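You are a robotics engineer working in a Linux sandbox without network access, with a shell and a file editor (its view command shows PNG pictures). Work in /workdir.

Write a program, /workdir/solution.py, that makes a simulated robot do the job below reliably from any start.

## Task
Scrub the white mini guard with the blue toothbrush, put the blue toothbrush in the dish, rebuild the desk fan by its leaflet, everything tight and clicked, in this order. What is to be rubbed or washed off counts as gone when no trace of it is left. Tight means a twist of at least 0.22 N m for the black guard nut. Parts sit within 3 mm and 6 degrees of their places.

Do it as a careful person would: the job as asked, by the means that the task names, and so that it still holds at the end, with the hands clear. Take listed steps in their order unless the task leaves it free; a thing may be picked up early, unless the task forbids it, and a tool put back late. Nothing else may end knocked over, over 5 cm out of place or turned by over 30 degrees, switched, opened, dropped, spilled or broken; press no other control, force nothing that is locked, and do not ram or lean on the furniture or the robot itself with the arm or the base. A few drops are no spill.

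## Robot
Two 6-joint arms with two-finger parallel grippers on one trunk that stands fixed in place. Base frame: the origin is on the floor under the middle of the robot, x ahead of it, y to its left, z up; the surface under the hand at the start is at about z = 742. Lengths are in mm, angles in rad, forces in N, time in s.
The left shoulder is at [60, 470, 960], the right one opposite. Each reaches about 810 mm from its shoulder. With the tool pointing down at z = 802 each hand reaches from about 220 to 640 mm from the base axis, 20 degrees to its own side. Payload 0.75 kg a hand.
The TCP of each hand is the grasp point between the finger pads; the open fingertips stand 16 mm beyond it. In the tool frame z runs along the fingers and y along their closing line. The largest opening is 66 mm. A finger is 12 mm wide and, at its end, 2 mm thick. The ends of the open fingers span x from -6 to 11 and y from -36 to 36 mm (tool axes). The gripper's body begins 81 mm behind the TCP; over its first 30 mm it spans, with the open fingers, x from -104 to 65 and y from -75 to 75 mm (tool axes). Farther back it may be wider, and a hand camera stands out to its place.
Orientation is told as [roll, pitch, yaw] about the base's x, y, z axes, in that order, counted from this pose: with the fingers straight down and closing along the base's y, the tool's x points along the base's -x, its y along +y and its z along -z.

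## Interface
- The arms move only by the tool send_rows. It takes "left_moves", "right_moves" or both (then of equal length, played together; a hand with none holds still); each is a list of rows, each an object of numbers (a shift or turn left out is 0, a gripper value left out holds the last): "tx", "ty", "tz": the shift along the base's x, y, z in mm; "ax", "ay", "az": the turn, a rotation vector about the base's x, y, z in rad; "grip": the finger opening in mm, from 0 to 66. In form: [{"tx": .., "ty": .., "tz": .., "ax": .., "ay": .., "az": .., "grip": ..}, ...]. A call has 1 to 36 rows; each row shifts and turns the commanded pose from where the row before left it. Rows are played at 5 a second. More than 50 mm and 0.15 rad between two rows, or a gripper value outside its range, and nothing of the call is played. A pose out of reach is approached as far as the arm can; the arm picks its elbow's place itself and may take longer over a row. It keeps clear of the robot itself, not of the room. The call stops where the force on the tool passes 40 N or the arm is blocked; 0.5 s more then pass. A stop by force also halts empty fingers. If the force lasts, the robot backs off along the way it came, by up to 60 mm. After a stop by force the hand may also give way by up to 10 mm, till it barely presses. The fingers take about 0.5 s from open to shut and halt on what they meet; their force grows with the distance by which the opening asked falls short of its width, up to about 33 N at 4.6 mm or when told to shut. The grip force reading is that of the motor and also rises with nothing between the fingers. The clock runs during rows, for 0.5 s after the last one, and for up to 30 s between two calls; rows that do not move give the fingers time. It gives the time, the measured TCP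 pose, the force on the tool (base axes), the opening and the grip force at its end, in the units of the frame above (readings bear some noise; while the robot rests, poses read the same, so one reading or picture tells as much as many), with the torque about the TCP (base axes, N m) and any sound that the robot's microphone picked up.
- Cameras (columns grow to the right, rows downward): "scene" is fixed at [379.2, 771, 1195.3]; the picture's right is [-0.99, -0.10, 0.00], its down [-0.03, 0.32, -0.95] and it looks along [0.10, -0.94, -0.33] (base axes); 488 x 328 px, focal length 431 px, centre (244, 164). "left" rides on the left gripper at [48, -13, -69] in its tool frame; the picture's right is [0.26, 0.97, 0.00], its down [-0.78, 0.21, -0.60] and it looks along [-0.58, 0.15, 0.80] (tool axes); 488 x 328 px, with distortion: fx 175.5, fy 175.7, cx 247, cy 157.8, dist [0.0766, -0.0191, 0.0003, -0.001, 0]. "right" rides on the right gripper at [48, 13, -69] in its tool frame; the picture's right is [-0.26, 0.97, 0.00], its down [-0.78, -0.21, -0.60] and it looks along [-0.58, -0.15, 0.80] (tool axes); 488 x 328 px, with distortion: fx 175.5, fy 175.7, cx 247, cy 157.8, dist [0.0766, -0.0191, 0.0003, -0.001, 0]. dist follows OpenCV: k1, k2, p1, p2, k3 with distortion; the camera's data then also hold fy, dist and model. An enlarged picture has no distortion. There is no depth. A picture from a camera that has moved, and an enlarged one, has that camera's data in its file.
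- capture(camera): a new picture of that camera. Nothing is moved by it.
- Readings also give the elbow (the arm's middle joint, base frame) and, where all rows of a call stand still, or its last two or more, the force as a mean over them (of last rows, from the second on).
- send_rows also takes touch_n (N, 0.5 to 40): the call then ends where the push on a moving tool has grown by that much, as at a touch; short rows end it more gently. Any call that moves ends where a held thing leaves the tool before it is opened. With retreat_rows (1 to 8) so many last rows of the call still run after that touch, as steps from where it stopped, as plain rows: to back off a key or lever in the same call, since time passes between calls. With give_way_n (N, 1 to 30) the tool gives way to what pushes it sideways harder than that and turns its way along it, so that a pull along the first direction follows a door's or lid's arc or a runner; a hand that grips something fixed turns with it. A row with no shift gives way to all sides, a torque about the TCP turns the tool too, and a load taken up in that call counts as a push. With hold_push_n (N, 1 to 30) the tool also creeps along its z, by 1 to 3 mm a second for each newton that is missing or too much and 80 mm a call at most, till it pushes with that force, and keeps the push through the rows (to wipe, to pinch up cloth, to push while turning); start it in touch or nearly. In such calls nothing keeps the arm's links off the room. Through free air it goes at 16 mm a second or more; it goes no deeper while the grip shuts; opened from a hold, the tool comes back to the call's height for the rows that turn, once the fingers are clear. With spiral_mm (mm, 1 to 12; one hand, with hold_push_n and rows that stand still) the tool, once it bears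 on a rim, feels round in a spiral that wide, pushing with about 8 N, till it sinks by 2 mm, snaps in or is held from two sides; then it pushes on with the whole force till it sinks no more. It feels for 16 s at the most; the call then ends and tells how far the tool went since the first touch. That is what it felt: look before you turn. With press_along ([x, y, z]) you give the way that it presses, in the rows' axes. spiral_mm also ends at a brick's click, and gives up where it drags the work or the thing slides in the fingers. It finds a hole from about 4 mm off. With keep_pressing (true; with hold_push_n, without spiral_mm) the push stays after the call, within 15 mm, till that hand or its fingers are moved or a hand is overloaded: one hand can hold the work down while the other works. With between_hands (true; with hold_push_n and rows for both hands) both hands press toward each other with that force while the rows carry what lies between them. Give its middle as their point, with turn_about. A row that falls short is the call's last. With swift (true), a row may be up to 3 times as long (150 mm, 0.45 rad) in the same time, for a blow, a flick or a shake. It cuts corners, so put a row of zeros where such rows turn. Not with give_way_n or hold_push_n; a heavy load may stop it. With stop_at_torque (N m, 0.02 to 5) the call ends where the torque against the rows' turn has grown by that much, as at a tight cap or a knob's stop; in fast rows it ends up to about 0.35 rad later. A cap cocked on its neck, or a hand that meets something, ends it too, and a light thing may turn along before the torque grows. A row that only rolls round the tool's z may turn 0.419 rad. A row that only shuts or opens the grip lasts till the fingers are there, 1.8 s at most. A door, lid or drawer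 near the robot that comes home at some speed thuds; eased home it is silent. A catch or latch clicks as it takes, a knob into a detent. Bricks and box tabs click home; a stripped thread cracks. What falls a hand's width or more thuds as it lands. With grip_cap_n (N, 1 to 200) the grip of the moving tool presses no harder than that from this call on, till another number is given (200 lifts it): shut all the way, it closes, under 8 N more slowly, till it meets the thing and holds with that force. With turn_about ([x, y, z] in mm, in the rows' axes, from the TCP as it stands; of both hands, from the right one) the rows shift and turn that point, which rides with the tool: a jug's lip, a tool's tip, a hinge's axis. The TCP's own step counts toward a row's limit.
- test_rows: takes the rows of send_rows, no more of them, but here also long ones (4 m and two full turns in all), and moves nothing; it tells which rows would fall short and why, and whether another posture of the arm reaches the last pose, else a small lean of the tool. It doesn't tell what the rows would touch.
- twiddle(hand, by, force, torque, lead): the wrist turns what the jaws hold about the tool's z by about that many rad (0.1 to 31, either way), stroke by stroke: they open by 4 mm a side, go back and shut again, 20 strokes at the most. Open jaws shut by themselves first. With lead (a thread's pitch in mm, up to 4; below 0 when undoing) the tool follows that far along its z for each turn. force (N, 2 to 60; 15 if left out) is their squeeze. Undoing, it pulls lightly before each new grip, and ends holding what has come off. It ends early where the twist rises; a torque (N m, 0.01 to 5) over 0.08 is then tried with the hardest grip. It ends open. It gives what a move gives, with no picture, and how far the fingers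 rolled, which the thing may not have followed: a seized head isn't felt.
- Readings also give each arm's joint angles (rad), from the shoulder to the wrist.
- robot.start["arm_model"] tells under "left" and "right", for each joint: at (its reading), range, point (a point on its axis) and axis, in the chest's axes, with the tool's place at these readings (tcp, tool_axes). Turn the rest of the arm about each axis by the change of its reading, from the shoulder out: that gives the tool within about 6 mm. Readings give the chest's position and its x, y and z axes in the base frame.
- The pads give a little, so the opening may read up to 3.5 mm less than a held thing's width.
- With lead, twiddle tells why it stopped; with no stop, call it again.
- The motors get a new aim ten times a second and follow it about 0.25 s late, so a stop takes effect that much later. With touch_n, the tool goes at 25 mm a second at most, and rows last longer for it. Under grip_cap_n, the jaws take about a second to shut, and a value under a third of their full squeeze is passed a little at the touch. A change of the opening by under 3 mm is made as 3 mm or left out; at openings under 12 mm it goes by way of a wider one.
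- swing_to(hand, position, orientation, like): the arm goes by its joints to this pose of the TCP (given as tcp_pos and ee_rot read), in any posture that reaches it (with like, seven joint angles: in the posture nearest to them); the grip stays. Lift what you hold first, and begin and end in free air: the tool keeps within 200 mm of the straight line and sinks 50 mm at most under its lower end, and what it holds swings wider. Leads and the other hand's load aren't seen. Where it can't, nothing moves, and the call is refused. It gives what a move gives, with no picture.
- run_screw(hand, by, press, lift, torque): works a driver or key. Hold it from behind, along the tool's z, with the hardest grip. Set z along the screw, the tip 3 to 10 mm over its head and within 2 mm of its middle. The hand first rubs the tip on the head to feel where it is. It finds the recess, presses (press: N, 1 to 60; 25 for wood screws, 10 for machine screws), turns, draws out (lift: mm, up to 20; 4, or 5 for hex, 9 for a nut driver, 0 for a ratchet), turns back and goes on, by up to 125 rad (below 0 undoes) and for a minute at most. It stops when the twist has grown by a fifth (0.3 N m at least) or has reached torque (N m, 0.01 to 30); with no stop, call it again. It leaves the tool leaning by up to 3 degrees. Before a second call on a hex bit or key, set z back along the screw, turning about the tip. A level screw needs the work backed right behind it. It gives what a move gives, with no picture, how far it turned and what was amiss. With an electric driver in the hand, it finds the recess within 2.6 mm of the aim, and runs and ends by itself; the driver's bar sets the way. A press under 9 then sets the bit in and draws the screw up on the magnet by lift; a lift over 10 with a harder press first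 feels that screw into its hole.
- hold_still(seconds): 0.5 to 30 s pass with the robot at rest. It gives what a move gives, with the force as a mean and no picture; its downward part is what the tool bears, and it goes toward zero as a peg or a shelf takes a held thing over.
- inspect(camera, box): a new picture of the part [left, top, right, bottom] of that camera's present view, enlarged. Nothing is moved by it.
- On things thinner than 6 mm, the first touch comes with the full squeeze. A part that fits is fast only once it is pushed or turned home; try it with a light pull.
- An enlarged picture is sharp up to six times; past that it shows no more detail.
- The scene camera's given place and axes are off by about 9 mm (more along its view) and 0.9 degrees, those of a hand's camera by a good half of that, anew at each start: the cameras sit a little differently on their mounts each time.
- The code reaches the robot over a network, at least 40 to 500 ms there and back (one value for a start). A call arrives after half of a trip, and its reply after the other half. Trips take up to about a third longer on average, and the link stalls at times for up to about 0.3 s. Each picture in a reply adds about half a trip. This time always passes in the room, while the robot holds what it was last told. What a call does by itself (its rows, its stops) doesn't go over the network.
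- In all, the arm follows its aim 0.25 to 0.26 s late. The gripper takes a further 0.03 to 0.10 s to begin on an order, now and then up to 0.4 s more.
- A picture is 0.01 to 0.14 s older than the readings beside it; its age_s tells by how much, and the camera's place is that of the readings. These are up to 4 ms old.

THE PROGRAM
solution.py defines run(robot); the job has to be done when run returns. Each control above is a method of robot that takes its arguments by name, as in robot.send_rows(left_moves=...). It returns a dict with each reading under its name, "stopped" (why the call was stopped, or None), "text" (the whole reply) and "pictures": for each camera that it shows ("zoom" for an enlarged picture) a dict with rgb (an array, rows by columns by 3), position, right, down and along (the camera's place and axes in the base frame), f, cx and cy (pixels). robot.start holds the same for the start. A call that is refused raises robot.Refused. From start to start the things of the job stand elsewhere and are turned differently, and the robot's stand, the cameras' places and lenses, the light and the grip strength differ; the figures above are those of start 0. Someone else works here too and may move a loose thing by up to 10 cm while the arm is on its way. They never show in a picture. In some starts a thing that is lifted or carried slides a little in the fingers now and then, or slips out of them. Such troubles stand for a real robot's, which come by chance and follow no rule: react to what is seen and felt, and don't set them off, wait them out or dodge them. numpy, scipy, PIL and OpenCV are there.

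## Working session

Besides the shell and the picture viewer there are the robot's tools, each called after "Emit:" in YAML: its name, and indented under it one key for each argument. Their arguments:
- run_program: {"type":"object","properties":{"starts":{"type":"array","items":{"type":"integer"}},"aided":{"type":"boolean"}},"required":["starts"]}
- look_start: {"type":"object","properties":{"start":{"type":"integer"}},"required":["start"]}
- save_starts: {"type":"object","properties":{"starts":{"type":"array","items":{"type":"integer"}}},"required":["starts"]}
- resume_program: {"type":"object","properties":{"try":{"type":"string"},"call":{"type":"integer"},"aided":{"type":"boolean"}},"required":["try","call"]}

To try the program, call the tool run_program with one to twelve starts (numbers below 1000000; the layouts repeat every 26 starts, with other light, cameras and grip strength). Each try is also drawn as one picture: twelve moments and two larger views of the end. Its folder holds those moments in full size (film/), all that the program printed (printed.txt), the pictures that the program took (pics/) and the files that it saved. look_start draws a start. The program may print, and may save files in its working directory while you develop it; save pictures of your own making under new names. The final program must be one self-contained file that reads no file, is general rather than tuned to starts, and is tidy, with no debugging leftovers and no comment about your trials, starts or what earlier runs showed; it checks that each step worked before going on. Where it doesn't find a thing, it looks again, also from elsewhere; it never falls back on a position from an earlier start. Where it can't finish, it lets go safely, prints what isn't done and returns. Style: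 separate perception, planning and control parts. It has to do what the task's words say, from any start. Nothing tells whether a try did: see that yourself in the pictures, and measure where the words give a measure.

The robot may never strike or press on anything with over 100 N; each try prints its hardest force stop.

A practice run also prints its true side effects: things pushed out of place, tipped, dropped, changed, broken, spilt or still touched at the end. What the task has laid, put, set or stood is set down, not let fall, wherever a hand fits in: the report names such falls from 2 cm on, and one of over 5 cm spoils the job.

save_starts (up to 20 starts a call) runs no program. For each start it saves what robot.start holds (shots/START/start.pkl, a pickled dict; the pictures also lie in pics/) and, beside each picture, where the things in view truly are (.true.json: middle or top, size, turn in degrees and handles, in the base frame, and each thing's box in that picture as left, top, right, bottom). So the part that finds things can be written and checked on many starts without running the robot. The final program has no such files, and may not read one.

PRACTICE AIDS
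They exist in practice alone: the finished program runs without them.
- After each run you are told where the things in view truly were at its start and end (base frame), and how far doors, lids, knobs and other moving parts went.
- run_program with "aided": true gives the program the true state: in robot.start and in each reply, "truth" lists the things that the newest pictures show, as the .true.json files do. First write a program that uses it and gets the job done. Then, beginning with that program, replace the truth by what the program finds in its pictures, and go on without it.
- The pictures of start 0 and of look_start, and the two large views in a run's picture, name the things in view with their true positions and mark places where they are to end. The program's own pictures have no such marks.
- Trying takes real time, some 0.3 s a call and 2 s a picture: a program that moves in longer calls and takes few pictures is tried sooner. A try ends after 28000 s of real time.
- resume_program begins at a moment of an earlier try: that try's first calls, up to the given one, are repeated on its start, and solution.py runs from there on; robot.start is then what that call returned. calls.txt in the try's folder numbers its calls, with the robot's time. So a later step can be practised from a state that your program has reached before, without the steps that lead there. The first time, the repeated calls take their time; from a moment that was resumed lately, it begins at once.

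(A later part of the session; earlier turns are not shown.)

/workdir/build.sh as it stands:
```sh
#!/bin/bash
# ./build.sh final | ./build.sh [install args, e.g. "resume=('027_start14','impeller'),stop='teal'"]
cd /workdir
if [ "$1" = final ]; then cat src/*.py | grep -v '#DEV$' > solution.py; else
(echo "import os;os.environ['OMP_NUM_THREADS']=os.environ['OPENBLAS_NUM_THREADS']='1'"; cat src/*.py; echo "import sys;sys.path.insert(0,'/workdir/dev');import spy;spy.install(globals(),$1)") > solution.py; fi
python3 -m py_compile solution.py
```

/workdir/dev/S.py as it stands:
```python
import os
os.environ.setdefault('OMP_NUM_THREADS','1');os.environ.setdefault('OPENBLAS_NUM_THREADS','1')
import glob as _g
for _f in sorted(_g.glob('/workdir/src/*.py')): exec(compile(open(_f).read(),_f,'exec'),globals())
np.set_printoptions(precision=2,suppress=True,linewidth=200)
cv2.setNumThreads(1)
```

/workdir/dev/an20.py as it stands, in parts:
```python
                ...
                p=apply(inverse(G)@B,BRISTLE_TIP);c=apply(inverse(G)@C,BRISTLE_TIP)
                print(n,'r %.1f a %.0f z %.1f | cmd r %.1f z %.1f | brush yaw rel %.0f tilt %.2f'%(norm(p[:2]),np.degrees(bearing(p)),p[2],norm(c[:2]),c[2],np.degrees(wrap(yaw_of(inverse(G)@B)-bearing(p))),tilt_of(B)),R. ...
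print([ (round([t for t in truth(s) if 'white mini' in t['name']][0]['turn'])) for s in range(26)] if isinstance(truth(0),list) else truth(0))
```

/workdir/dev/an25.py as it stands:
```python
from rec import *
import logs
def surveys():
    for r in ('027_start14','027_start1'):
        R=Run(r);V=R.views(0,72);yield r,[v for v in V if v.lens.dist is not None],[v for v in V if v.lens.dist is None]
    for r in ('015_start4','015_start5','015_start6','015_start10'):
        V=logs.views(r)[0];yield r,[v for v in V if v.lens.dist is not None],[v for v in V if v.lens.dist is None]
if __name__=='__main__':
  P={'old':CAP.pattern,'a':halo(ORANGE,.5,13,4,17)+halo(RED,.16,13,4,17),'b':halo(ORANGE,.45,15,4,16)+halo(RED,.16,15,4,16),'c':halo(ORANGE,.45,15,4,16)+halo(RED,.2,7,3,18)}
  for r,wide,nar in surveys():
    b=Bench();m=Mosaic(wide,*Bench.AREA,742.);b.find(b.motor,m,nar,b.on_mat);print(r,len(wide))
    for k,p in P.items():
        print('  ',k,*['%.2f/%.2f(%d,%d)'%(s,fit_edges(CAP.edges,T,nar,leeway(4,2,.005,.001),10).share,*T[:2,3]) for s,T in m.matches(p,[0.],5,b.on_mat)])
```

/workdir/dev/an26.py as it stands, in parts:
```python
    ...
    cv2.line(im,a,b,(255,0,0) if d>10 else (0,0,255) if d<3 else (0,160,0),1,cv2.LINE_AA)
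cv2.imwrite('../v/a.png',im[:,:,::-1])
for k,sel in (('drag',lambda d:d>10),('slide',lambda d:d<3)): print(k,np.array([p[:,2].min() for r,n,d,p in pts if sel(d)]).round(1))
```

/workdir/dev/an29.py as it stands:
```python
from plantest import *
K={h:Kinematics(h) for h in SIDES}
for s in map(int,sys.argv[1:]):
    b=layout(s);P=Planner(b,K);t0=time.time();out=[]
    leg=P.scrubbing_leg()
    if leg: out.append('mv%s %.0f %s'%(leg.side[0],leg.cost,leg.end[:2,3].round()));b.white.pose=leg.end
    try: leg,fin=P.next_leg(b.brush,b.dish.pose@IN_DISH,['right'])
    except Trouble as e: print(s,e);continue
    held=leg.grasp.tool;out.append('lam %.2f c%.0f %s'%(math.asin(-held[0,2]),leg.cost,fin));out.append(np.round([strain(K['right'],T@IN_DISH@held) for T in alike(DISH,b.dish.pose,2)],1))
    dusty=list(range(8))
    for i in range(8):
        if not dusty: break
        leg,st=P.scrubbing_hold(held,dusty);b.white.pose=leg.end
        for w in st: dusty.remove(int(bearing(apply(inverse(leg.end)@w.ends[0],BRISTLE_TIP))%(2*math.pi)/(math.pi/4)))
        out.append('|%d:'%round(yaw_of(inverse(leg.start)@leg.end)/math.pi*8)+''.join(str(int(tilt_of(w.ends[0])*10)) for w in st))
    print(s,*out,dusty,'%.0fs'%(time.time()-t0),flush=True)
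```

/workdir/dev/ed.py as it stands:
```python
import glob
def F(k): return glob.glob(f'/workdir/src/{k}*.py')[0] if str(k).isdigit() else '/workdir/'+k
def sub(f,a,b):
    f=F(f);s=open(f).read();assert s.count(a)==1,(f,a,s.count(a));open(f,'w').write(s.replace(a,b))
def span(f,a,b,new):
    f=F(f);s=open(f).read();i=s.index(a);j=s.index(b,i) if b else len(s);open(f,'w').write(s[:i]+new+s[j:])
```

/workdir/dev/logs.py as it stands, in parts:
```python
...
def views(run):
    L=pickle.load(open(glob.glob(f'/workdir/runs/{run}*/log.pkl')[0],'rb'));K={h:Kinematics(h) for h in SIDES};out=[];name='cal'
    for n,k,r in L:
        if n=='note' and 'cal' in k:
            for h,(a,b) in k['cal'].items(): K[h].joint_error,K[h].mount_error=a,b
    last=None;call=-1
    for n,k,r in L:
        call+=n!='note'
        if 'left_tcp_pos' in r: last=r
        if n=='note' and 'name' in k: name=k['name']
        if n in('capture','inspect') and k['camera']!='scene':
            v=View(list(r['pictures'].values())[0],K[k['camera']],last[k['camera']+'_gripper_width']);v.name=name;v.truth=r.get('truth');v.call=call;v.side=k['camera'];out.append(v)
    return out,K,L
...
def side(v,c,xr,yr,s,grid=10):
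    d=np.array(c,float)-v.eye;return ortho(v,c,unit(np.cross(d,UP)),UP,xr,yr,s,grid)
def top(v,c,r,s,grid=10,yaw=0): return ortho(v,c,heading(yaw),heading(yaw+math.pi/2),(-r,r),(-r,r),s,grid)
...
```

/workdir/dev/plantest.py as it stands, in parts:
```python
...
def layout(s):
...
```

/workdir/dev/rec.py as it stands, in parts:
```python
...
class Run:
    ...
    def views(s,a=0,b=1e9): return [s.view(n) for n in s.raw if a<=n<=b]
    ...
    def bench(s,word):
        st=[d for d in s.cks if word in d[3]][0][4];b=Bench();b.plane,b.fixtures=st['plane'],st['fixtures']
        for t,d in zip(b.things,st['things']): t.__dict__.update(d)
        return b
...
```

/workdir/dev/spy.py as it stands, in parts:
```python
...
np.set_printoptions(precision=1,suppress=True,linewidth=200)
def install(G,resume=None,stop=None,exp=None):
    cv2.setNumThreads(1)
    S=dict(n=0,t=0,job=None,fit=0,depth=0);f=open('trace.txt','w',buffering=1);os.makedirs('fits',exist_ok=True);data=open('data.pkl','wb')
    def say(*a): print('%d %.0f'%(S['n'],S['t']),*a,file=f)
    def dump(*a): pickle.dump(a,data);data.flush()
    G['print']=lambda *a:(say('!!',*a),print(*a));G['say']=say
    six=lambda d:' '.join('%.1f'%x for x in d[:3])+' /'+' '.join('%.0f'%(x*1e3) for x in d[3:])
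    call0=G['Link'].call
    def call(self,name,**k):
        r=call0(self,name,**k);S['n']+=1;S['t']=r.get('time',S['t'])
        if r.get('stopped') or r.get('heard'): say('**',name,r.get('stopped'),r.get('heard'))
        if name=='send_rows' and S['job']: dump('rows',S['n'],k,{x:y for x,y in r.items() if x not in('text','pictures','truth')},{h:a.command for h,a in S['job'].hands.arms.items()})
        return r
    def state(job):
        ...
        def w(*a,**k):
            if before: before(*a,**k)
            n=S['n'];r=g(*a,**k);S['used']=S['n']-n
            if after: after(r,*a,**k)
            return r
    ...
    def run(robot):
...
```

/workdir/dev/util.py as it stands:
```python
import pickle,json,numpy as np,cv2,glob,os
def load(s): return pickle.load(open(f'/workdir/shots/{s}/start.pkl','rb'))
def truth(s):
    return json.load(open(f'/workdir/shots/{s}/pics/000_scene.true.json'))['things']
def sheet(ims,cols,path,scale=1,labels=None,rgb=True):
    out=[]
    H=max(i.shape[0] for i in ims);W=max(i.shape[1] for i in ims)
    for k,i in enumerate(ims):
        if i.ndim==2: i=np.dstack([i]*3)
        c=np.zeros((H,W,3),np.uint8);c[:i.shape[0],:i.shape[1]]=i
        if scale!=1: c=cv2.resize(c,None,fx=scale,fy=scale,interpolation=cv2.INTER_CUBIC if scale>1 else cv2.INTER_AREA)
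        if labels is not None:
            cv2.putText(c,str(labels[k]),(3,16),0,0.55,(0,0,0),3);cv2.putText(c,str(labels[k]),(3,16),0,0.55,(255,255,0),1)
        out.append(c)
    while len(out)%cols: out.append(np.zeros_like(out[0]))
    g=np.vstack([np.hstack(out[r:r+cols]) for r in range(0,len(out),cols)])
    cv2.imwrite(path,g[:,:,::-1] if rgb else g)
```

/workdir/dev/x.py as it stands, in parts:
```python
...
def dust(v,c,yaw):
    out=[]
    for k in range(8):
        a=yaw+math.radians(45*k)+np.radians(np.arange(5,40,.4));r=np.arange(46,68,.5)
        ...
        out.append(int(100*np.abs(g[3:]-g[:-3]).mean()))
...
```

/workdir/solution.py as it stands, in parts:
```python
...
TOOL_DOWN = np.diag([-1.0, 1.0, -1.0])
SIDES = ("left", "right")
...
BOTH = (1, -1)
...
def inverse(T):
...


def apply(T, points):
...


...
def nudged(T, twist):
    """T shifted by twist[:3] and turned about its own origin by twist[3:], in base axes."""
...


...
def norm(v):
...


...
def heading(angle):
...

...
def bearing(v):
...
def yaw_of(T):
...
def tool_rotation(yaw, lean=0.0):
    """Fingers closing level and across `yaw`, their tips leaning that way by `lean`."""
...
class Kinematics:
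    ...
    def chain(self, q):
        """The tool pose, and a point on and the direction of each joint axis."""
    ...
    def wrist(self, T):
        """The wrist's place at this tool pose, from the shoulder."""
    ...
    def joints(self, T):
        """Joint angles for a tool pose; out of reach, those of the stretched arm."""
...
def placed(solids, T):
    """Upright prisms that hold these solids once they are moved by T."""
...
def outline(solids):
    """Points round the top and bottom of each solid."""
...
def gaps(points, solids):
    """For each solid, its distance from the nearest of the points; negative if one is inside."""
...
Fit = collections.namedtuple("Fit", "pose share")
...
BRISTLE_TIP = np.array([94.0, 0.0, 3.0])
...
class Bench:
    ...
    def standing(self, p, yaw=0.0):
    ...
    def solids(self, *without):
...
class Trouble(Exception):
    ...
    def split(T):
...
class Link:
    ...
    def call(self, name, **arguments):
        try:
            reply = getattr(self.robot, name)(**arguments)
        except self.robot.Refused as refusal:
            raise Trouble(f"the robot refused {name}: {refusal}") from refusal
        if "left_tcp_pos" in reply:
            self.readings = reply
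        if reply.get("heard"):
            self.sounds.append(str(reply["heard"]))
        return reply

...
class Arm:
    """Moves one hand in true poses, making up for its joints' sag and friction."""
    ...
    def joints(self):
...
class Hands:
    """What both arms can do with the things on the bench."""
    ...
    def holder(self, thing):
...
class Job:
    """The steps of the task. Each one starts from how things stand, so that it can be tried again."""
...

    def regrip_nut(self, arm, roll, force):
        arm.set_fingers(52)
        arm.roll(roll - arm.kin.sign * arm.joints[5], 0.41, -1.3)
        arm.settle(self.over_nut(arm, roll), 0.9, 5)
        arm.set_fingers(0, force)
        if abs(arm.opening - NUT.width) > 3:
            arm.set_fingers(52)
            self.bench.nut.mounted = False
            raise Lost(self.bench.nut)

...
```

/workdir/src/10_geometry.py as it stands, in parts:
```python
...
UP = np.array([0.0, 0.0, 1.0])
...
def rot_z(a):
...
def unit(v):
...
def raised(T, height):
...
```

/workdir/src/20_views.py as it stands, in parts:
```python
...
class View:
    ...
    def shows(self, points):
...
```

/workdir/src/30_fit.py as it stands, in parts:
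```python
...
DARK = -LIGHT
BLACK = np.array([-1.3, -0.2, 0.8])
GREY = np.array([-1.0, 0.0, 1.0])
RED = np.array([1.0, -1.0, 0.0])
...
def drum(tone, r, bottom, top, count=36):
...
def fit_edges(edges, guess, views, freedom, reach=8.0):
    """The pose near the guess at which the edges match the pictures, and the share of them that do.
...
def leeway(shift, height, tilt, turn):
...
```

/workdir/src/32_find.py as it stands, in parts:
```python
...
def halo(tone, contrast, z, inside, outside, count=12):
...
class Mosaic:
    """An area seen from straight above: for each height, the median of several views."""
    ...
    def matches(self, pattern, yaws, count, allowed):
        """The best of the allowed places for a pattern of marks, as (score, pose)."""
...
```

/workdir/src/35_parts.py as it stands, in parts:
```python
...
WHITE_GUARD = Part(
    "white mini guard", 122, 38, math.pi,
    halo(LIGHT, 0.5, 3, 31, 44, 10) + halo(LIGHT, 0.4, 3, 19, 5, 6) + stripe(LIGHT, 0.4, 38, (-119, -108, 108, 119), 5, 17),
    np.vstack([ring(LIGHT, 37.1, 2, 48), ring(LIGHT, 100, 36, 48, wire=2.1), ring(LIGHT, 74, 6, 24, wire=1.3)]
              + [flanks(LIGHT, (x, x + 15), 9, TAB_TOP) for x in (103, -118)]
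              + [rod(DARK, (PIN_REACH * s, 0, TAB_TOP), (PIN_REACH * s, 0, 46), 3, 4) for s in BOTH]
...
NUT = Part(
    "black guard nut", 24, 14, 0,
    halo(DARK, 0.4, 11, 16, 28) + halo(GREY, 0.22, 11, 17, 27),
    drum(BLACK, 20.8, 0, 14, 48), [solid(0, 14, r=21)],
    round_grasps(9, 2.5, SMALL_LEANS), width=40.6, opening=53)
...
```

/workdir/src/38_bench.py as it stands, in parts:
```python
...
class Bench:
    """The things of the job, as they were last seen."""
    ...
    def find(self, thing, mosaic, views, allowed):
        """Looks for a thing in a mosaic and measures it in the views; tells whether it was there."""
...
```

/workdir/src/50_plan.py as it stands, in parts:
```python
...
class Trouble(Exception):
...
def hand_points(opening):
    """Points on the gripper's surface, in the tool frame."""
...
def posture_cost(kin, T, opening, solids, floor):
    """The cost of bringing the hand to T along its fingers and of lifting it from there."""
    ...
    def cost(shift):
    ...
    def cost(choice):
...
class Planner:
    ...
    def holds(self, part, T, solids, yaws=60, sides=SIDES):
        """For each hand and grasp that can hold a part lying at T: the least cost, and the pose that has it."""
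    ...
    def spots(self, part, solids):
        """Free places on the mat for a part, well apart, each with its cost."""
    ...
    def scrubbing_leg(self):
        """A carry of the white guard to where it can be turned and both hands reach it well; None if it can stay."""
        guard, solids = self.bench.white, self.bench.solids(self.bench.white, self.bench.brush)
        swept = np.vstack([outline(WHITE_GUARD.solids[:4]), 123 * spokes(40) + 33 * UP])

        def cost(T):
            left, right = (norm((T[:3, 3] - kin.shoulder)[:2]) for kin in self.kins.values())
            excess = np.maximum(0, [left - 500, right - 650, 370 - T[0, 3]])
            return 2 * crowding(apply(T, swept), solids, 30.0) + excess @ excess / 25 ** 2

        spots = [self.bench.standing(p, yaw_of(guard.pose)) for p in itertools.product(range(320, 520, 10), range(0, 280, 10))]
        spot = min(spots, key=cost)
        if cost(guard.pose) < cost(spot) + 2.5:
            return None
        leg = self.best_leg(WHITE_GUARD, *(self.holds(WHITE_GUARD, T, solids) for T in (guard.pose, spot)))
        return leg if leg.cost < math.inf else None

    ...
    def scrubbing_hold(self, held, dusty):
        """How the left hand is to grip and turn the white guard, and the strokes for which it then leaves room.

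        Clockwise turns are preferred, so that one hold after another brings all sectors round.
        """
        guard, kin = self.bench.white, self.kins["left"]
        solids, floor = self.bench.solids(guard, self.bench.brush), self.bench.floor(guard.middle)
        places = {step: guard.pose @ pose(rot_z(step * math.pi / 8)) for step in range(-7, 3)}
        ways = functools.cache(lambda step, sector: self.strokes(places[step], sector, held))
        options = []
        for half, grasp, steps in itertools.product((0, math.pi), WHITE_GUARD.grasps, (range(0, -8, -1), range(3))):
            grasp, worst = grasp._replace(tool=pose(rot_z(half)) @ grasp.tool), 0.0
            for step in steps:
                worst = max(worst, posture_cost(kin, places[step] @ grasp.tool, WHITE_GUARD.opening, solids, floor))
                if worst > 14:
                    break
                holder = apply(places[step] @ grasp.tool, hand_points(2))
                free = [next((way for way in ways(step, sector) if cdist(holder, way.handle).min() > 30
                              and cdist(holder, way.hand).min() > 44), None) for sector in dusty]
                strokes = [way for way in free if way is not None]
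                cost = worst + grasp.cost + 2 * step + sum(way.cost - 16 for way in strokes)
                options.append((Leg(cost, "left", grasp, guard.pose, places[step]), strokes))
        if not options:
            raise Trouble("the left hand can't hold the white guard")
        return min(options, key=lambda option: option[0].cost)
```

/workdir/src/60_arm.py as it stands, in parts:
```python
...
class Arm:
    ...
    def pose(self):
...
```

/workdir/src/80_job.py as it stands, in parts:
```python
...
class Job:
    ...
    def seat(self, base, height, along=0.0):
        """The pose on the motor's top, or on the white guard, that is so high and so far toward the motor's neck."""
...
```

```bash
cd /workdir/dev && python3 - <<'E'
from ed import *
sub(50,"[left - 500, right - 650, 370 - T[0, 3]]","[left - 510, right - 660, 370 - T[0, 3], 2 * min(400 - T[0, 3], left - 445)]")
sub(50,"cost(spot) + 2.5","cost(spot) + 1.5")
E
(python3 an29.py 0 2 4 7 8 10 14 11 13 15 > /tmp/a &  python3 an29.py 1 3 5 9 17 21 22 16 18 20 >/tmp/b; wait; cat /tmp/a /tmp/b | sed 's/True \[[^]]*\]//')
cat > an30.py <<'E'
from rec import *
R=Run('037_start33');V=R.views(0,72);wide=[v for v in V if v.lens.dist is not None];nar=[v for v in V if v.lens.dist is None]
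b=Bench();m=Mosaic(wide,*Bench.AREA,742.);b.find(b.motor,m,nar,b.on_mat)
print(*['%.2f/%.2f(%d,%d)'%(s,fit_edges(NUT.edges,T,nar,leeway(4,2,.005,.001),10).share,*T[:2,3]) for s,T in m.matches(NUT.pattern,[0.],5,b.on_mat)])
c=np.array([545,204,745.]);sheet([top(v,c+8*UP,40,1.5,0) for v in wide if v.shows(c[None,None])[0,0] and unit(v.eye-c)[2]>.5][:20],10,'../v/a.png')
E
python3 an30.py
```

```text
0 lam 0.20 c3  |-2:434 |-2:34 |-3:4 |-3:3 |-4: |-2:3 [] 2s
2 mvl 0 [360. 140.] lam 0.12 c5  |-5:3543 |-5:33 |-6:53 [] 2s
4 mvl 0 [340. 180.] lam -0.10 c11  |-3:755 |-6:65 |-4:575 [] 4s
7 mvl 0 [400.  80.] lam 0.05 c6  |-2:5336 |-2:35 |-3:56 [] 2s
8 mvl 0 [350. 130.] lam 0.20 c3  |-3:43 |-4:43 |-4:43 |-4:43 [] 2s
10 mvl 0 [400.  80.] lam 0.20 c3  |-2:434 |-2:34 |-3:4 |-3:3 |-4: |-2:3 [] 2s
14 mvl 0 [400.  80.] lam 0.20 c3  |-6:533 |-4:34 |-4:53 |-4:4 [] 3s
11 mvl 0 [350. 130.] lam 0.20 c3  |-5:533 |-4:33 |-4:33 |-4:3 [] 2s
13 lam 0.20 c3  |-4:43 |-4:43 |-4:43 |-4:34 [] 2s
15 mvl 0 [400.  90.] lam 0.20 c3  |-2:433 |-2:34 |-3:3 |-3:3 |-3: |-3:3 [] 2s
1 mvl 0 [360. 150.] lam 0.20 c4  |-4:43 |-4:34 |-4:43 |-4:43 [] 2s
3 mvl 0 [360. 160.] lam -0.03 c9  |-6:754 |-6:754 |-5:64 [] 2s
5 lam 0.20 c3  |-4:34 |-4:34 |-4:34 |-4:34 [] 2s
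9 mvl 0 [350. 140.] lam 0.12 c5  |-3:6433 |-5:3 |-5:643 [] 2s
17 mvl 0 [340. 180.] lam -0.18 c14  |-3:756 |-6:5 |-4:75 |-4:7 |-6:5 [] 3s
21 mvl 0 [410. 110.] lam 0.05 c6  |-2:5336 |-4:336 |-4:3 [] 2s
22 mvl 0 [400.  80.] lam 0.20 c3  |-1:335 |-4:34 |-4:3 |-4:4 |-4:4 [] 2s
16 lam 0.20 c3  |-2:433 |-4:34 |-4:4 |-4:3 |-2:4 [] 2s
18 lam 0.20 c3  |-2:434 |-2:34 |-3:4 |-3:3 |-4: |-2:3 [] 2s
20 lam 0.20 c3  |-2:434 |-2:34 |-3:4 |-3:3 |-4: |-2:3 [] 2s
0.55/0.60(537,212) 0.52/0.21(710,60) 0.49/0.25(660,112) 0.47/0.29(335,230) 0.40/0.32(742,-205)
```

View /workdir/v/a.png

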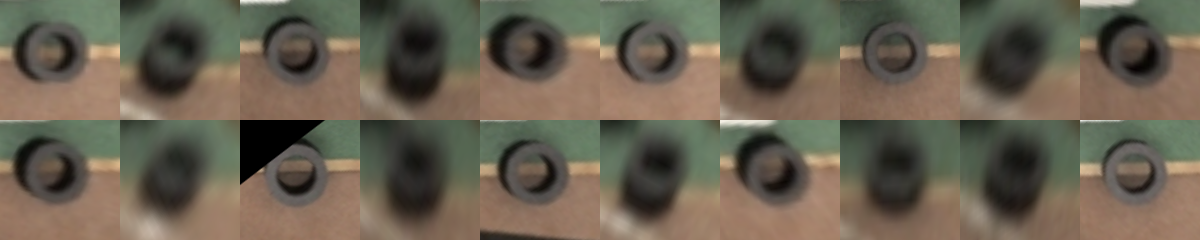

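```bash
cd /workdir/dev && sed -i "s/for r in ('027_start14','027_start1'):/for r in ('027_start14','027_start1','037_start33','037_start40','037_start28','037_start29'):/" an25.py && cat > an31.py <<'E'
from an25 import *
B2=np.array([-.8,-.9,1.]);G2=np.array([-.4,-.6,1.])
P={'old':NUT.pattern,'a':halo(DARK,.25,13,16,28)+halo(G2,.1,13,17,27),'b':halo(B2,.3,13,17,27)+halo(G2,.1,13,17,27)+halo(DARK,.15,8,16,2,8),'c':halo(B2,.3,13,17,27,16)+halo(B2,.15,13,16,3,8)+halo(G2,.1,13,17,27,8)}
E=drum(B2,20.8,0,14,48)
for r,wide,nar in surveys():
    b=Bench();m=Mosaic(wide,*Bench.AREA,742.);b.find(b.motor,m,nar,b.on_mat);print(r,end='')
    for k,p in P.items():
        M=m.matches(p,[0.],2,b.on_mat);print(' |',k,*['%.2f/%.2f'%(s,fit_edges(NUT.edges if k=='old' else E,T,nar,leeway(4,2,.005,.001),10).share) for s,T in M],end='')
    print(M[0][1][:2,3],fit_edges(E,M[0][1],nar,leeway(4,2,.005,.001),10).pose[:3,3].round(1),fit_edges(NUT.edges,M[0][1],nar,leeway(4,2,.005,.001),10).pose[:3,3].round(1))
E
python3 an31.py
```

```text
027_start14 | old 0.74/0.93 0.53/0.31 | a 0.90/0.93 0.65/0.33 | b 0.92/0.93 0.63/0.27 | c 0.88/0.93 0.63/0.34[640. 175.] [644.2 174.3 745.1] [644.2 174.4 745.2]
027_start1 | old 0.68/0.27 0.58/0.74 | a 0.81/0.76 0.76/0.26 | b 0.79/0.76 0.70/0.26 | c 0.86/0.76 0.57/0.26[620.  302.5] [627.9 303.  740.4] [627.8 303.2 740.6]
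037_start33 | old 0.55/0.60 0.52/0.21 | a 0.77/0.61 0.63/0.26 | b 0.75/0.61 0.68/0.26 | c 0.82/0.61 0.53/0.26[537.5 212.5] [540.8 209.9 745.1] [540.8 210.1 745.4]
037_start40 | old 0.75/0.82 0.61/0.27 | a 0.91/0.83 0.70/0.30 | b 0.92/0.83 0.70/0.29 | c 0.88/0.83 0.79/0.29[640. 175.] [643.2 174.5 746.2] [643.2 174.6 746.2]
037_start28 | old 0.69/0.84 0.59/0.30 | a 0.90/0.87 0.63/0.30 | b 0.89/0.87 0.60/0.26 | c 0.90/0.87 0.60/0.30[635.  292.5] [643.9 293.1 738.3] [643.8 293.2 738.4]
037_start29 | old 0.89/0.67 0.59/0.26 | a 0.97/0.62 0.67/0.27 | b 0.94/0.69 0.65/0.27 | c 0.98/0.69 0.58/0.27[600. 320.] [602.5 320.5 744.9] [602.4 320.5 744.7]
015_start4 | old 0.81/0.64 0.63/0.23 | a 0.93/0.65 0.71/0.20 | b 0.91/0.65 0.67/0.22 | c 0.95/0.65 0.60/0.20[607.5 327.5] [610.1 329.6 745.7] [610.2 329.7 745.7]
015_start5 | old 0.80/0.53 0.52/0.34 | a 0.87/0.53 0.64/0.19 | b 0.78/0.53 0.64/0.25 | c 0.84/0.53 0.49/0.33[ 527.5 -155. ] [ 528.6 -153.7  744.7] [ 528.6 -153.7  744.8]
015_start6 | old 0.87/0.92 0.60/0.27 | a 0.98/0.93 0.74/0.22 | b 0.93/0.93 0.68/0.22 | c 0.92/0.93 0.57/0.23[570. 250.] [575.8 249.4 741.6] [575.7 249.4 741.5]
015_start10 | old 0.72/0.96 0.59/0.27 | a 0.90/0.96 0.67/0.27 | b 0.82/0.96 0.66/0.27 | c 0.81/0.96 0.47/0.27[640.  192.5] [648.6 189.1 737.8] [648.6 189.2 737.8]
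```

```bash
cd /workdir/dev && python3 - <<'E'
from ed import *
sub(30,"BLACK = np.array([-1.3, -0.2, 0.8])\nGREY = np.array([-1.0, 0.0, 1.0])","BLACK = np.array([-0.8, -0.9, 1.0])\nGREY = np.array([-0.4, -0.6, 1.0])")
sub(35,"halo(DARK, 0.4, 11, 16, 28) + halo(GREY, 0.22, 11, 17, 27),","halo(BLACK, 0.3, 13, 17, 27, 16) + halo(BLACK, 0.15, 13, 16, 3, 8) + halo(GREY, 0.1, 13, 17, 27, 8),")
sub('dev/spy.py',"stop=None,exp=None):","stop=None,exp=None,troubles=4):")
sub('dev/spy.py',"G['print']=lambda *a:(say('!!',*a),print(*a));G['say']=say","""def pr(*a):
        say('!!',*a);S['tr']=S.get('tr',0)+1
        if S['tr']>=troubles and not exp: raise SystemExit
    G['print']=pr;G['say']=say""")
E
cd .. && ./build.sh
```

```text
(no output)
```

Emit:
run_program:
  starts: [40,28,43]

```text
start 40: the program crashed; ended at 0 s after 0 calls; force stops 0; side effects: none; picture: runs/038_start40/film.png
truly, at the start (base frame, mm): blue toothbrush middle [474.0, -308.0, 759.0], turned -179.0 degrees; white mini guard middle [372.0, 59.0, 769.0], turned -15.0 degrees; dish top [325.0, -221.0, 746.0], turned -90.0 degrees; teal front guard middle [675.0, -211.0, 765.0], turned -180.0 degrees; black guard nut middle [643.0, 171.0, 749.0], turned -83.0 degrees; yellow impeller middle [624.0, 33.0, 762.0], turned 115.0 degrees; orange rim cap middle [529.0, -155.0, 750.0], turned 61.0 degrees; orange rim cap middle [405.0, -120.0, 750.0], turned -88.0 degrees; dish middle [325.0, -221.0, 748.0], turned -90.0 degrees; brass thumb nut middle [315.0, 250.0, 749.0], turned 90.0 degrees; yellow shaft cap middle [368.0, 251.0, 753.0], turned 90.0 degrees; brass thumb nut middle [315.0, 302.0, 749.0], turned 90.0 degrees; brush rest middle [445.0, -308.0, 752.0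], turned -89.0 degrees; white thermal fuse middle [368.0, 306.0, 754.0], turned -90.0 degrees; front motor shield middle [450.0, 281.0, 756.0], turned -90.0 degrees; brass thumb nut middle [315.0, 354.0, 749.0], turned 90.0 degrees
truly, at the end (base frame, mm): blue toothbrush middle [474.0, -308.0, 759.0], turned -179.0 degrees; white mini guard middle [372.0, 59.0, 769.0], turned -15.0 degrees; dish top [325.0, -221.0, 746.0], turned -90.0 degrees; teal front guard middle [675.0, -211.0, 765.0], turned -180.0 degrees; black guard nut middle [643.0, 171.0, 749.0], turned -83.0 degrees; yellow impeller middle [624.0, 33.0, 762.0], turned 115.0 degrees; orange rim cap middle [529.0, -155.0, 750.0], turned 61.0 degrees; orange rim cap middle [405.0, -120.0, 750.0], turned -88.0 degrees; dish middle [325.0, -221.0, 748.0], turned -90.0 degrees; brass thumb nut middle [315.0, 250.0, 749.0], turned 90.0 degrees; yellow shaft cap middle [368.0, 251.0, 753.0], turned 90.0 degrees; brass thumb nut middle [315.0, 302.0, 749.0], turned 90.0 degrees; brush rest middle [445.0, -308.0, 752.0], turned -89.0 degrees; white thermal fuse middle [368.0, 306.0, 754.0], turned -90.0 degrees; front motor shield middle [450.0, 281.0, 756.0], turned -90.0 degrees; brass thumb nut middle [315.0, 354.0, 749.0], turned 90.0 degrees
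Traceback (most recent call last):
  File "solution.py", line 1987, in <module>
    import sys;sys.path.insert(0,'/workdir/dev');import spy;spy.install(globals(),)
                                                            ~~~~~~~~~~~^^^^^^^^^^^^
  File "/workdir/dev/spy.py", line 49, in install
    for n in('set_down','hand_over','search','recover','fit_on'): wrap('Hands',n,lambda *a,n=n,**k:say(n))
                                                                  ~~~~^^^^^^^^^^^^^^^^^^^^^^^^^^^^^^^^^^^^
  File "/workdir/dev/spy.py", line 36, in wrap
    g=G[name] if owner is None else getattr(G[owner],name);static=owner and isinstance(G[owner].__dict__[name],staticmethod)
                                    ~~~~~~~^^^^^^^^^^^^^^^
AttributeError: type object 'Hands' has no attribute 'hand_over'

start 28: the program crashed; ended at 0 s after 0 calls; force stops 0; side effects: none; picture: runs/038_start28/film.png
truly, at the start (base frame, mm): blue toothbrush middle [479.0, -236.0, 759.0], turned -180.0 degrees; white mini guard middle [441.0, 175.0, 769.0], turned -84.0 degrees; dish top [325.0, -121.0, 746.0], turned -90.0 degrees; teal front guard middle [670.0, -91.0, 765.0], turned -179.0 degrees; black guard nut middle [650.0, 290.0, 749.0], turned -80.0 degrees; yellow impeller middle [692.0, 153.0, 762.0], turned -89.0 degrees; orange rim cap middle [394.0, 3.0, 750.0], turned 143.0 degrees; orange rim cap middle [511.0, -188.0, 750.0], turned 8.0 degrees; dish middle [325.0, -121.0, 748.0], turned -90.0 degrees; yellow shaft cap middle [368.0, 351.0, 753.0], turned 90.0 degrees; brass thumb nut middle [315.0, 350.0, 749.0], turned 90.0 degrees; brush rest middle [450.0, -236.0, 752.0], turned -90.0 degrees; white thermal fuse middle [368.0, 406.0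, 754.0], turned -90.0 degrees; front motor shield middle [450.0, 381.0, 756.0], turned -90.0 degrees; brass thumb nut middle [315.0, 402.0, 749.0], turned 90.0 degrees; rotor middle [565.0, 371.0, 820.0], turned 90.0 degrees
truly, at the end (base frame, mm): blue toothbrush middle [479.0, -236.0, 759.0], turned -180.0 degrees; white mini guard middle [441.0, 175.0, 769.0], turned -84.0 degrees; dish top [325.0, -121.0, 746.0], turned -90.0 degrees; teal front guard middle [670.0, -91.0, 765.0], turned -179.0 degrees; black guard nut middle [650.0, 290.0, 749.0], turned -80.0 degrees; yellow impeller middle [692.0, 153.0, 762.0], turned -89.0 degrees; orange rim cap middle [394.0, 3.0, 750.0], turned 143.0 degrees; orange rim cap middle [511.0, -188.0, 750.0], turned 8.0 degrees; dish middle [325.0, -121.0, 748.0], turned -90.0 degrees; yellow shaft cap middle [368.0, 351.0, 753.0], turned 90.0 degrees; brass thumb nut middle [315.0, 350.0, 749.0], turned 90.0 degrees; brush rest middle [450.0, -236.0, 752.0], turned -90.0 degrees; white thermal fuse middle [368.0, 406.0, 754.0], turned -90.0 degrees; front motor shield middle [450.0, 381.0, 756.0], turned -90.0 degrees; brass thumb nut middle [315.0, 402.0, 749.0], turned 90.0 degrees; rotor middle [565.0, 371.0, 820.0], turned 90.0 degrees
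Traceback (most recent call last):
  File "solution.py", line 1987, in <module>
    import sys;sys.path.insert(0,'/workdir/dev');import spy;spy.install(globals(),)
                                                            ~~~~~~~~~~~^^^^^^^^^^^^
  File "/workdir/dev/spy.py", line 49, in install
    for n in('set_down','hand_over','search','recover','fit_on'): wrap('Hands',n,lambda *a,n=n,**k:say(n))
                                                                  ~~~~^^^^^^^^^^^^^^^^^^^^^^^^^^^^^^^^^^^^
  File "/workdir/dev/spy.py", line 36, in wrap
    g=G[name] if owner is None else getattr(G[owner],name);static=owner and isinstance(G[owner].__dict__[name],staticmethod)
                                    ~~~~~~~^^^^^^^^^^^^^^^
AttributeError: type object 'Hands' has no attribute 'hand_over'

start 43: the program crashed; ended at 0 s after 0 calls; force stops 0; side effects: none; picture: runs/038_start43/film.png
truly, at the start (base frame, mm): blue toothbrush middle [536.0, -195.0, 759.0], turned 180.0 degrees; white mini guard middle [403.0, 223.0, 769.0], turned 101.0 degrees; dish top [325.0, -71.0, 746.0], turned -90.0 degrees; teal front guard middle [675.0, -61.0, 765.0], turned -180.0 degrees; black guard nut middle [585.0, 302.0, 749.0], turned 90.0 degrees; yellow impeller middle [687.0, 193.0, 762.0], turned 110.0 degrees; orange rim cap middle [473.0, 62.0, 750.0], turned -20.0 degrees; orange rim cap middle [405.0, 56.0, 750.0], turned -76.0 degrees; yellow shaft cap middle [368.0, 401.0, 753.0], turned 90.0 degrees; brown plug middle [475.0, -429.0, 770.0], turned 90.0 degrees; brass thumb nut middle [315.0, 400.0, 749.0], turned 90.0 degrees; brown plug middle [511.0, -429.0, 770.0], turned 90.0 degrees; front motor shield middle [450.0, 431.0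, 756.0], turned -90.0 degrees; white thermal fuse middle [368.0, 456.0, 754.0], turned -90.0 degrees; rotor middle [565.0, 421.0, 820.0], turned 90.0 degrees; brass thumb nut middle [315.0, 452.0, 749.0], turned 90.0 degrees
truly, at the end (base frame, mm): blue toothbrush middle [536.0, -195.0, 759.0], turned 180.0 degrees; white mini guard middle [403.0, 223.0, 769.0], turned 101.0 degrees; dish top [325.0, -71.0, 746.0], turned -90.0 degrees; teal front guard middle [675.0, -61.0, 765.0], turned -180.0 degrees; black guard nut middle [585.0, 302.0, 749.0], turned 90.0 degrees; yellow impeller middle [687.0, 193.0, 762.0], turned 110.0 degrees; orange rim cap middle [473.0, 62.0, 750.0], turned -20.0 degrees; orange rim cap middle [405.0, 56.0, 750.0], turned -76.0 degrees; yellow shaft cap middle [368.0, 401.0, 753.0], turned 90.0 degrees; brown plug middle [475.0, -429.0, 770.0], turned 90.0 degrees; brass thumb nut middle [315.0, 400.0, 749.0], turned 90.0 degrees; brown plug middle [511.0, -429.0, 770.0], turned 90.0 degrees; front motor shield middle [450.0, 431.0, 756.0], turned -90.0 degrees; white thermal fuse middle [368.0, 456.0, 754.0], turned -90.0 degrees; rotor middle [565.0, 421.0, 820.0], turned 90.0 degrees; brass thumb nut middle [315.0, 452.0, 749.0], turned 90.0 degrees
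Traceback (most recent call last):
  File "solution.py", line 1987, in <module>
    import sys;sys.path.insert(0,'/workdir/dev');import spy;spy.install(globals(),)
                                                            ~~~~~~~~~~~^^^^^^^^^^^^
  File "/workdir/dev/spy.py", line 49, in install
    for n in('set_down','hand_over','search','recover','fit_on'): wrap('Hands',n,lambda *a,n=n,**k:say(n))
                                                                  ~~~~^^^^^^^^^^^^^^^^^^^^^^^^^^^^^^^^^^^^
  File "/workdir/dev/spy.py", line 36, in wrap
    g=G[name] if owner is None else getattr(G[owner],name);static=owner and isinstance(G[owner].__dict__[name],staticmethod)
                                    ~~~~~~~^^^^^^^^^^^^^^^
AttributeError: type object 'Hands' has no attribute 'hand_over'
```

```bash
cd /workdir/dev && sed -i "s/'hand_over',/'turn_in_place',/" spy.py && cat > dry.py <<'E'
"""offline dry run with an ideal mock robot: python3 dry.py [seed=N] layouts..."""
import S as M,sys,time
from plantest import *
class Mock:
    class Refused(Exception): pass
    def __init__(s):
        s.T={h:pose(tool_rotation(0),[300,450*g,1010]) for h,g in zip(SIDES,BOTH)};s.w=dict(left=66,right=66);s.t=0;s.n=0;s.hit={};s.start=dict(s.read(),pictures=load(0)['pictures'])
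    def read(s,**k):
        s.t+=.8;s.n+=1;r=dict(stopped=None,time=s.t)
        for h,T in s.T.items(): r.update({h+'_tcp_pos':T[:3,3],h+'_ee_rot':Rotation.from_matrix(T[:3,:3]@TOOL_DOWN).as_euler('xyz'),h+'_gripper_width':s.w[h],h+'_ft_force':np.zeros(3),h+'_moment':[0,0,.4]})
        return dict(r,**k)
    def hold_still(s,seconds): return s.read()
    def send_rows(s,stop_at_torque=None,**k):
        names=[];f=sys._getframe()
        while f: names.append(f.f_code.co_name);th=f.f_locals.get('thing') if f.f_code.co_name=='take' else locals().get('th');f=f.f_back
        for h in SIDES:
            a=s.job.hands.arms[h];b=s.job.bench;rows=k.get(h+'_moves',[]);s.t+=.2*len(rows)
            things=[('fix',b.fixtures)]+[(t.part.name.split()[0],placed(t.part.solids,t.pose)) for t in b.things if t is not a.load and not(t is b.brush and s.job.hands.holder(t))]
            for r in rows:
                s.T[h]=T=nudged(s.T[h],np.array([r.get(x,0) for x in('tx','ty','tz','ax','ay','az')],float))
                if 'grip' in r: s.w[h]=r['grip'] or (th.part.width if th else NUT.width if 'regrip_nut' in names else 0)
                q=a.kin.joints(T)
                if norm(a.kin.wrist(T))>605.5 or (q<a.kin.LOW-[.05,.05,.03,.1,.15,.1]).any() or (q>a.kin.HIGH+.08).any(): s.hit[h[0]+':limit:'+s.step]=tuple(q.round(1).tolist())
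                if 'travel' in names:
                    j=a.kin.chain(q)[1]
                    for n,so in things:
                        for tag,g in (('',gaps(apply(T,a.points),so).min()+(9 if n=='fix' and a.load is b.brush else 0)),('arm',gaps(np.linspace(j[2],j[3],12),so).min()-35)):
                            if g<3: key=f'{h[0]}{tag}:{n}:{s.step}';s.hit[key]=min(s.hit.get(key,9),round(g))
        return s.read(stopped='torque' if stop_at_torque else None,heard='snap' if 'press' in names and not any(a.load for a in s.job.hands.arms.values()) else None)
M.Arm.sag_and_band=lambda s,q:(np.zeros(6),np.full(6,1e-6));M.Arm.picture=M.Arm.enlarged=lambda s,*a:None
M.fit_edges=lambda E,T,*a:Fit(T,1.)
rub0=M.Job.rub;per0=M.Job.persist;pick0=M.Hands.pick
def dry(s,seed):
    r=Mock();job=r.job=M.Job(r);b=layout(s);dust=np.ones(8);log=[]
    if seed:
        rng=np.random.default_rng(seed*100+s);t=b.things[rng.integers(1,9)]
        for _ in range(300):
            T=b.standing(t.pose[:3,3]+rng.uniform(40,100)*heading(rng.uniform(0,7)),yaw_of(t.pose)+rng.uniform(-.5,.5))
            if gaps(apply(T,outline(t.part.solids)),b.solids(t)).min()>5: t.pose=T;log.append('[%s %s]'%(t.part.name.split()[0],T[:2,3].round()));break
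    def bearings():
        for t,u in zip(job.bench.things,b.things): t.pose=u.pose
        job.bench.plane,job.bench.fixtures=b.plane,b.fixtures
        for h,a in job.hands.arms.items(): a.command=r.T[h]
    job.hands.get_bearings=bearings;M.dustiness=lambda *a:dust.copy()
    def rub(j,ends,*a): dust[int(bearing(apply(inverse(j.bench.white.pose)@ends[0],BRISTLE_TIP))%(2*math.pi)/(math.pi/4))]=0;rub0(j,ends,*a)
    def per(j,name,step): r.step=name.split()[0]+name.split()[2][:3];return per0(j,name,step)
    def pick(h,t,l): log.append('%s%s%s'%(t.part.name[:2],l.side[0].upper(),'%.0f'%l.cost if l.cost>0 else ''));return pick0(h,t,l)
    M.Job.rub,M.Job.persist,M.Hands.pick=rub,per,pick;M.Job.TRIES=1;M.print=lambda x:x.startswith('Try') and log.append(x);t0=time.time();job.run()
    print(s,' '.join(log).replace('whL ','w'),r.hit or '','%.0fs/%.0f'%(r.t,time.time()-t0),flush=True)
seed=0
for a in sys.argv[1:]:
    if '=' in a: seed=int(a[5:])
    else: dry(int(a),seed)
E
cat > dryall.sh <<'E'
cd /workdir/dev; python3 dry.py $1 $(seq 0 12) > /tmp/a 2>&1 & python3 dry.py $1 $(seq 13 25) >/tmp/b 2>&1; wait; cat /tmp/a /tmp/b
E
sed -i 's/^python3 -m py_compile solution.py/mkdir -p \/tmp\/chk \&\& cd \/tmp\/chk \&\& python3 \/workdir\/solution.py/' ../build.sh; python3 dry.py 14 17
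```

```text
Traceback (most recent call last):
  File "/workdir/dev/dry.py", line 53, in <module>
    else: dry(int(a),seed)
          ~~~^^^^^^^^^^^^^
  File "/workdir/dev/dry.py", line 48, in dry
    M.Job.rub,M.Job.persist,M.Hands.pick=rub,per,pick;M.Job.TRIES=1;M.print=lambda x:x.startswith('Try') and log.append(x);t0=time.time();job.run()
                                                                                                                                          ~~~~~~~^^
  File "/workdir/src/80_job.py", line 37, in run
    while to_do and self.persist(*to_do[0]):
                    ~~~~~~~~~~~~^^^^^^^^^^^
  File "/workdir/dev/dry.py", line 46, in per
    def per(j,name,step): r.step=name.split()[0]+name.split()[2][:3];return per0(j,name,step)
                                                                            ~~~~^^^^^^^^^^^^^
  File "/workdir/src/80_job.py", line 47, in persist
    step()
    ~~~~^^
  File "/workdir/src/80_job.py", line 94, in scrub
    self.grip_brush()
    ~~~~~~~~~~~~~~~^^
  File "/workdir/src/80_job.py", line 122, in grip_brush
    say('   grasp',slid,'%.2f'%math.asin(-arm.grasp[0,2])) #DEV
    ^^^
NameError: name 'say' is not defined
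```

```bash
cd /workdir/dev && sed -i 's/^M.fit_edges=/M.say=lambda *a:0;M.fit_edges=/' dry.py && python3 dry.py 14 17 2>&1 | tail -8
```

```text
14 whL0 blR3 wTrying to scrub the white guard: the left wrist would have to flip.  115s/3
17 whL0 blR14 wwTrying to scrub the white guard: the left wrist would have to flip. {'l:limit:scrubwhi': (0.2, 0.3, 2.4, 0.9, 0.8, 3.1), 'r:white:scrubwhi': 2} 202s/4
```

```bash
cd /workdir/dev && python3 - <<'E'
from ed import *
sub(50,'''                worst = max(worst, posture_cost(kin, places[step] @ grasp.tool, WHITE_GUARD.opening, solids, floor))
                if worst > 14:
                    break
                holder = apply(places[step] @ grasp.tool, hand_points(2))
''','''                tool = places[step] @ grasp.tool
                worst = max(worst, posture_cost(kin, tool, WHITE_GUARD.opening, solids, floor))
                if worst > 14 or abs(kin.joints(tool)[5]) > 2.8:
                    break
                holder = apply(tool, hand_points(2))
''')
E
bash dryall.sh | cut -c1-330
```

```text
0 blR3 wwwwwworR10 orR10 Trying to mount the white guard: no hand can bring the white mini guard to its place.  517s/11
1 whL0 blR4 wwwworR13 orL11 whR1 Trying to mount the white guard: the white mini guard does not sit in its place.  540s/11
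2 whL0 blR5 wwTrying to scrub the white guard: the left wrist would have to flip.  223s/3
3 whL0 blR9 wTrying to scrub the white guard: the left wrist would have to flip.  97s/2
4 whL0 blR11 wwwwwhR0 Trying to mount the white guard: the white mini guard does not sit in its place. {'r:white:scrubwhi': 3} 491s/8
5 blR3 wwwwwwblR33 orR10 orR11 Trying to mount the white guard: no hand can bring the white mini guard to its place.  552s/13
6 whL0 blR5 wwworR15 orR11 whL0 Trying to mount the white guard: the white mini guard does not sit in its place.  504s/10
7 whL0 blR6 wwworR15 orR15 whR0 Trying to mount the white guard: the white mini guard does not sit in its place.  489s/8
8 whL0 blR3 wwwworR10 orR18 whL0 Trying to mount the white guard: the white mini guard does not sit in its place. {'r:motor:clearsma': 2} 547s/12
9 whL0 blR5 wwworR14 orR11 whR1 Trying to mount the white guard: the white mini guard does not sit in its place.  504s/10
10 whL0 blR3 wwwwwworR10 Trying to mount the white guard: no hand can bring the white mini guard to its place. {'r:white:scrubwhi': 0} 514s/9
11 whL0 blR3 wwwwblR22 orR10 whR0 Trying to mount the white guard: the white mini guard does not sit in its place.  547s/11
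12 whL0 blR5 wwTrying to scrub the white guard: the left wrist would have to flip. {'l:limit:scrubwhi': (0.8, 0.1, 2.6, -2.1, 0.2, 3.1)} 196s/3
13 blR3 wwwworR10 orR10 whR0 Trying to mount the white guard: the white mini guard does not sit in its place.  519s/12
14 whL0 blR3 wwwwwworR12 orR11 Trying to mount the white guard: no hand can bring the white mini guard to its place.  549s/11
15 whL0 blR3 wwwwwworR10 Trying to mount the white guard: no hand can bring the white mini guard to its place.  522s/11
16 blR3 wwwwblR22 orR11 whR1 Trying to mount the white guard: the white mini guard does not sit in its place.  512s/11
17 whL0 blR14 wwwworL21 orL11 whL1 Trying to mount the white guard: the white mini guard does not sit in its place.  535s/11
18 blR3 wwwwwworR10 orR10 Trying to mount the white guard: no hand can bring the white mini guard to its place. {'l:fix:scrubwhi': -1} 517s/10
19 whL0 blR5 wwTrying to scrub the white guard: the left wrist would have to flip.  218s/3
20 blR3 wwwworR19 whR0 Trying to mount the white guard: the white mini guard does not sit in its place. {'r:motor:clearsma': 3} 475s/9
21 whL0 blR6 wwwTrying to scrub the white guard: the left wrist would have to flip.  306s/4
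22 whL0 blR3 wwwwwblR22 orR10 whR0 Trying to mount the white guard: the white mini guard does not sit in its place. {'l:fix:scrubwhi': 0} 576s/10
23 whL0 blR4 wwwworR13 orR11 whR0 Trying to mount the white guard: the white mini guard does not sit in its place.  534s/10
24 whL0 blR6 wwwworL13 whL0 Trying to mount the white guard: the white mini guard does not sit in its place.  515s/8
25 whL0 blR5 wTrying to scrub the white guard: the left wrist would have to flip.  95s/2
```

```bash
cd /workdir/dev && python3 - <<'E'
from ed import *
sub(50,'''            grasp, worst = grasp._replace(tool=pose(rot_z(half)) @ grasp.tool), 0.0
            for step in steps:
                tool = places[step] @ grasp.tool
''','''            grasp = grasp._replace(tool=pose(rot_z(half)) @ grasp.tool)
            tool, worst = guard.pose @ grasp.tool, 0.0
            for step in steps:
                before, tool = kin.joints(tool), places[step] @ grasp.tool
''')
sub(50,"if worst > 14 or abs(kin.joints(tool)[5]) > 2.8:","if worst > 10 or abs(kin.joints(tool)[5]) > 2.8 or np.abs(kin.joints(tool) - before).max() > 1.5:")
sub('dev/dry.py',"M.fit_edges=lambda E,T,*a:Fit(T,1.)","M.fit_edges=lambda E,T,*a:Fit(raised(T,2.4*(sys._getframe(3).f_code.co_name=='confirm' and E is not NUT.edges)),1.)")
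sub('dev/dry.py',"t.part.name[:2]","t.part.name.replace('black','nut')[:2]")
sub('dev/dry.py',"seed=0\nfor a in sys.argv[1:]:","    return job\nseed=0\nfor a in sys.argv[1:]*(__name__=='__main__'):")
E
cat > an32.py <<'E'
from dry import *
for s in (0,14):
    j=dry(s,0);b=j.bench;P=j.planner;so=b.solids(b.white);print(b.white.pose[:3,3],yaw_of(b.white.pose),[c.pose[:2,3] for c in b.caps])
    for T in (b.white.pose,j.seat(b.motor,0)): print(*['%s%d.%d:%.0f'%(h[0],i//6,i%6,c) for (h,i),(c,_) in P.holds(WHITE_GUARD,T,so).items()])
    print(len(P.spots(WHITE_GUARD,so)))
E
python3 an32.py
```

```text
0 blR3 wwwwwworR10 orR10 Trying to mount the white guard: no hand can bring the white mini guard to its place.  517s/10
[397.  80. 730.] 0.01745395119648107 [array([ 566., -345.]), array([326., -57.])]

l2.4:3 l2.5:4 l3.2:2 r0.0:1 r0.1:1 r0.2:2 r0.3:0 r0.4:1 r0.5:2 r1.0:0 r1.1:1 r1.2:4 r1.3:1 r1.4:2 r1.5:2 r2.0:0 r2.1:0 r2.2:1 r2.3:0 r2.4:0 r2.5:1 r3.1:1 r3.2:1 r3.3:0 r3.4:0 r3.5:2
62
14 whL0 blR3 wwwwwworR12 orR11 Trying to mount the white guard: no hand can bring the white mini guard to its place.  549s/11
[400.  80. 730.] -0.6544977620439495 [array([ 566., -345.]), array([326., -57.])]

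l2.4:3 l2.5:4 l3.2:2 r0.0:1 r0.1:1 r0.2:2 r0.3:0 r0.4:1 r0.5:2 r1.0:0 r1.1:1 r1.2:4 r1.3:1 r1.4:2 r1.5:2 r2.0:0 r2.1:0 r2.2:1 r2.3:0 r2.4:0 r2.5:1 r3.1:1 r3.2:1 r3.3:0 r3.4:0 r3.5:2
50
```

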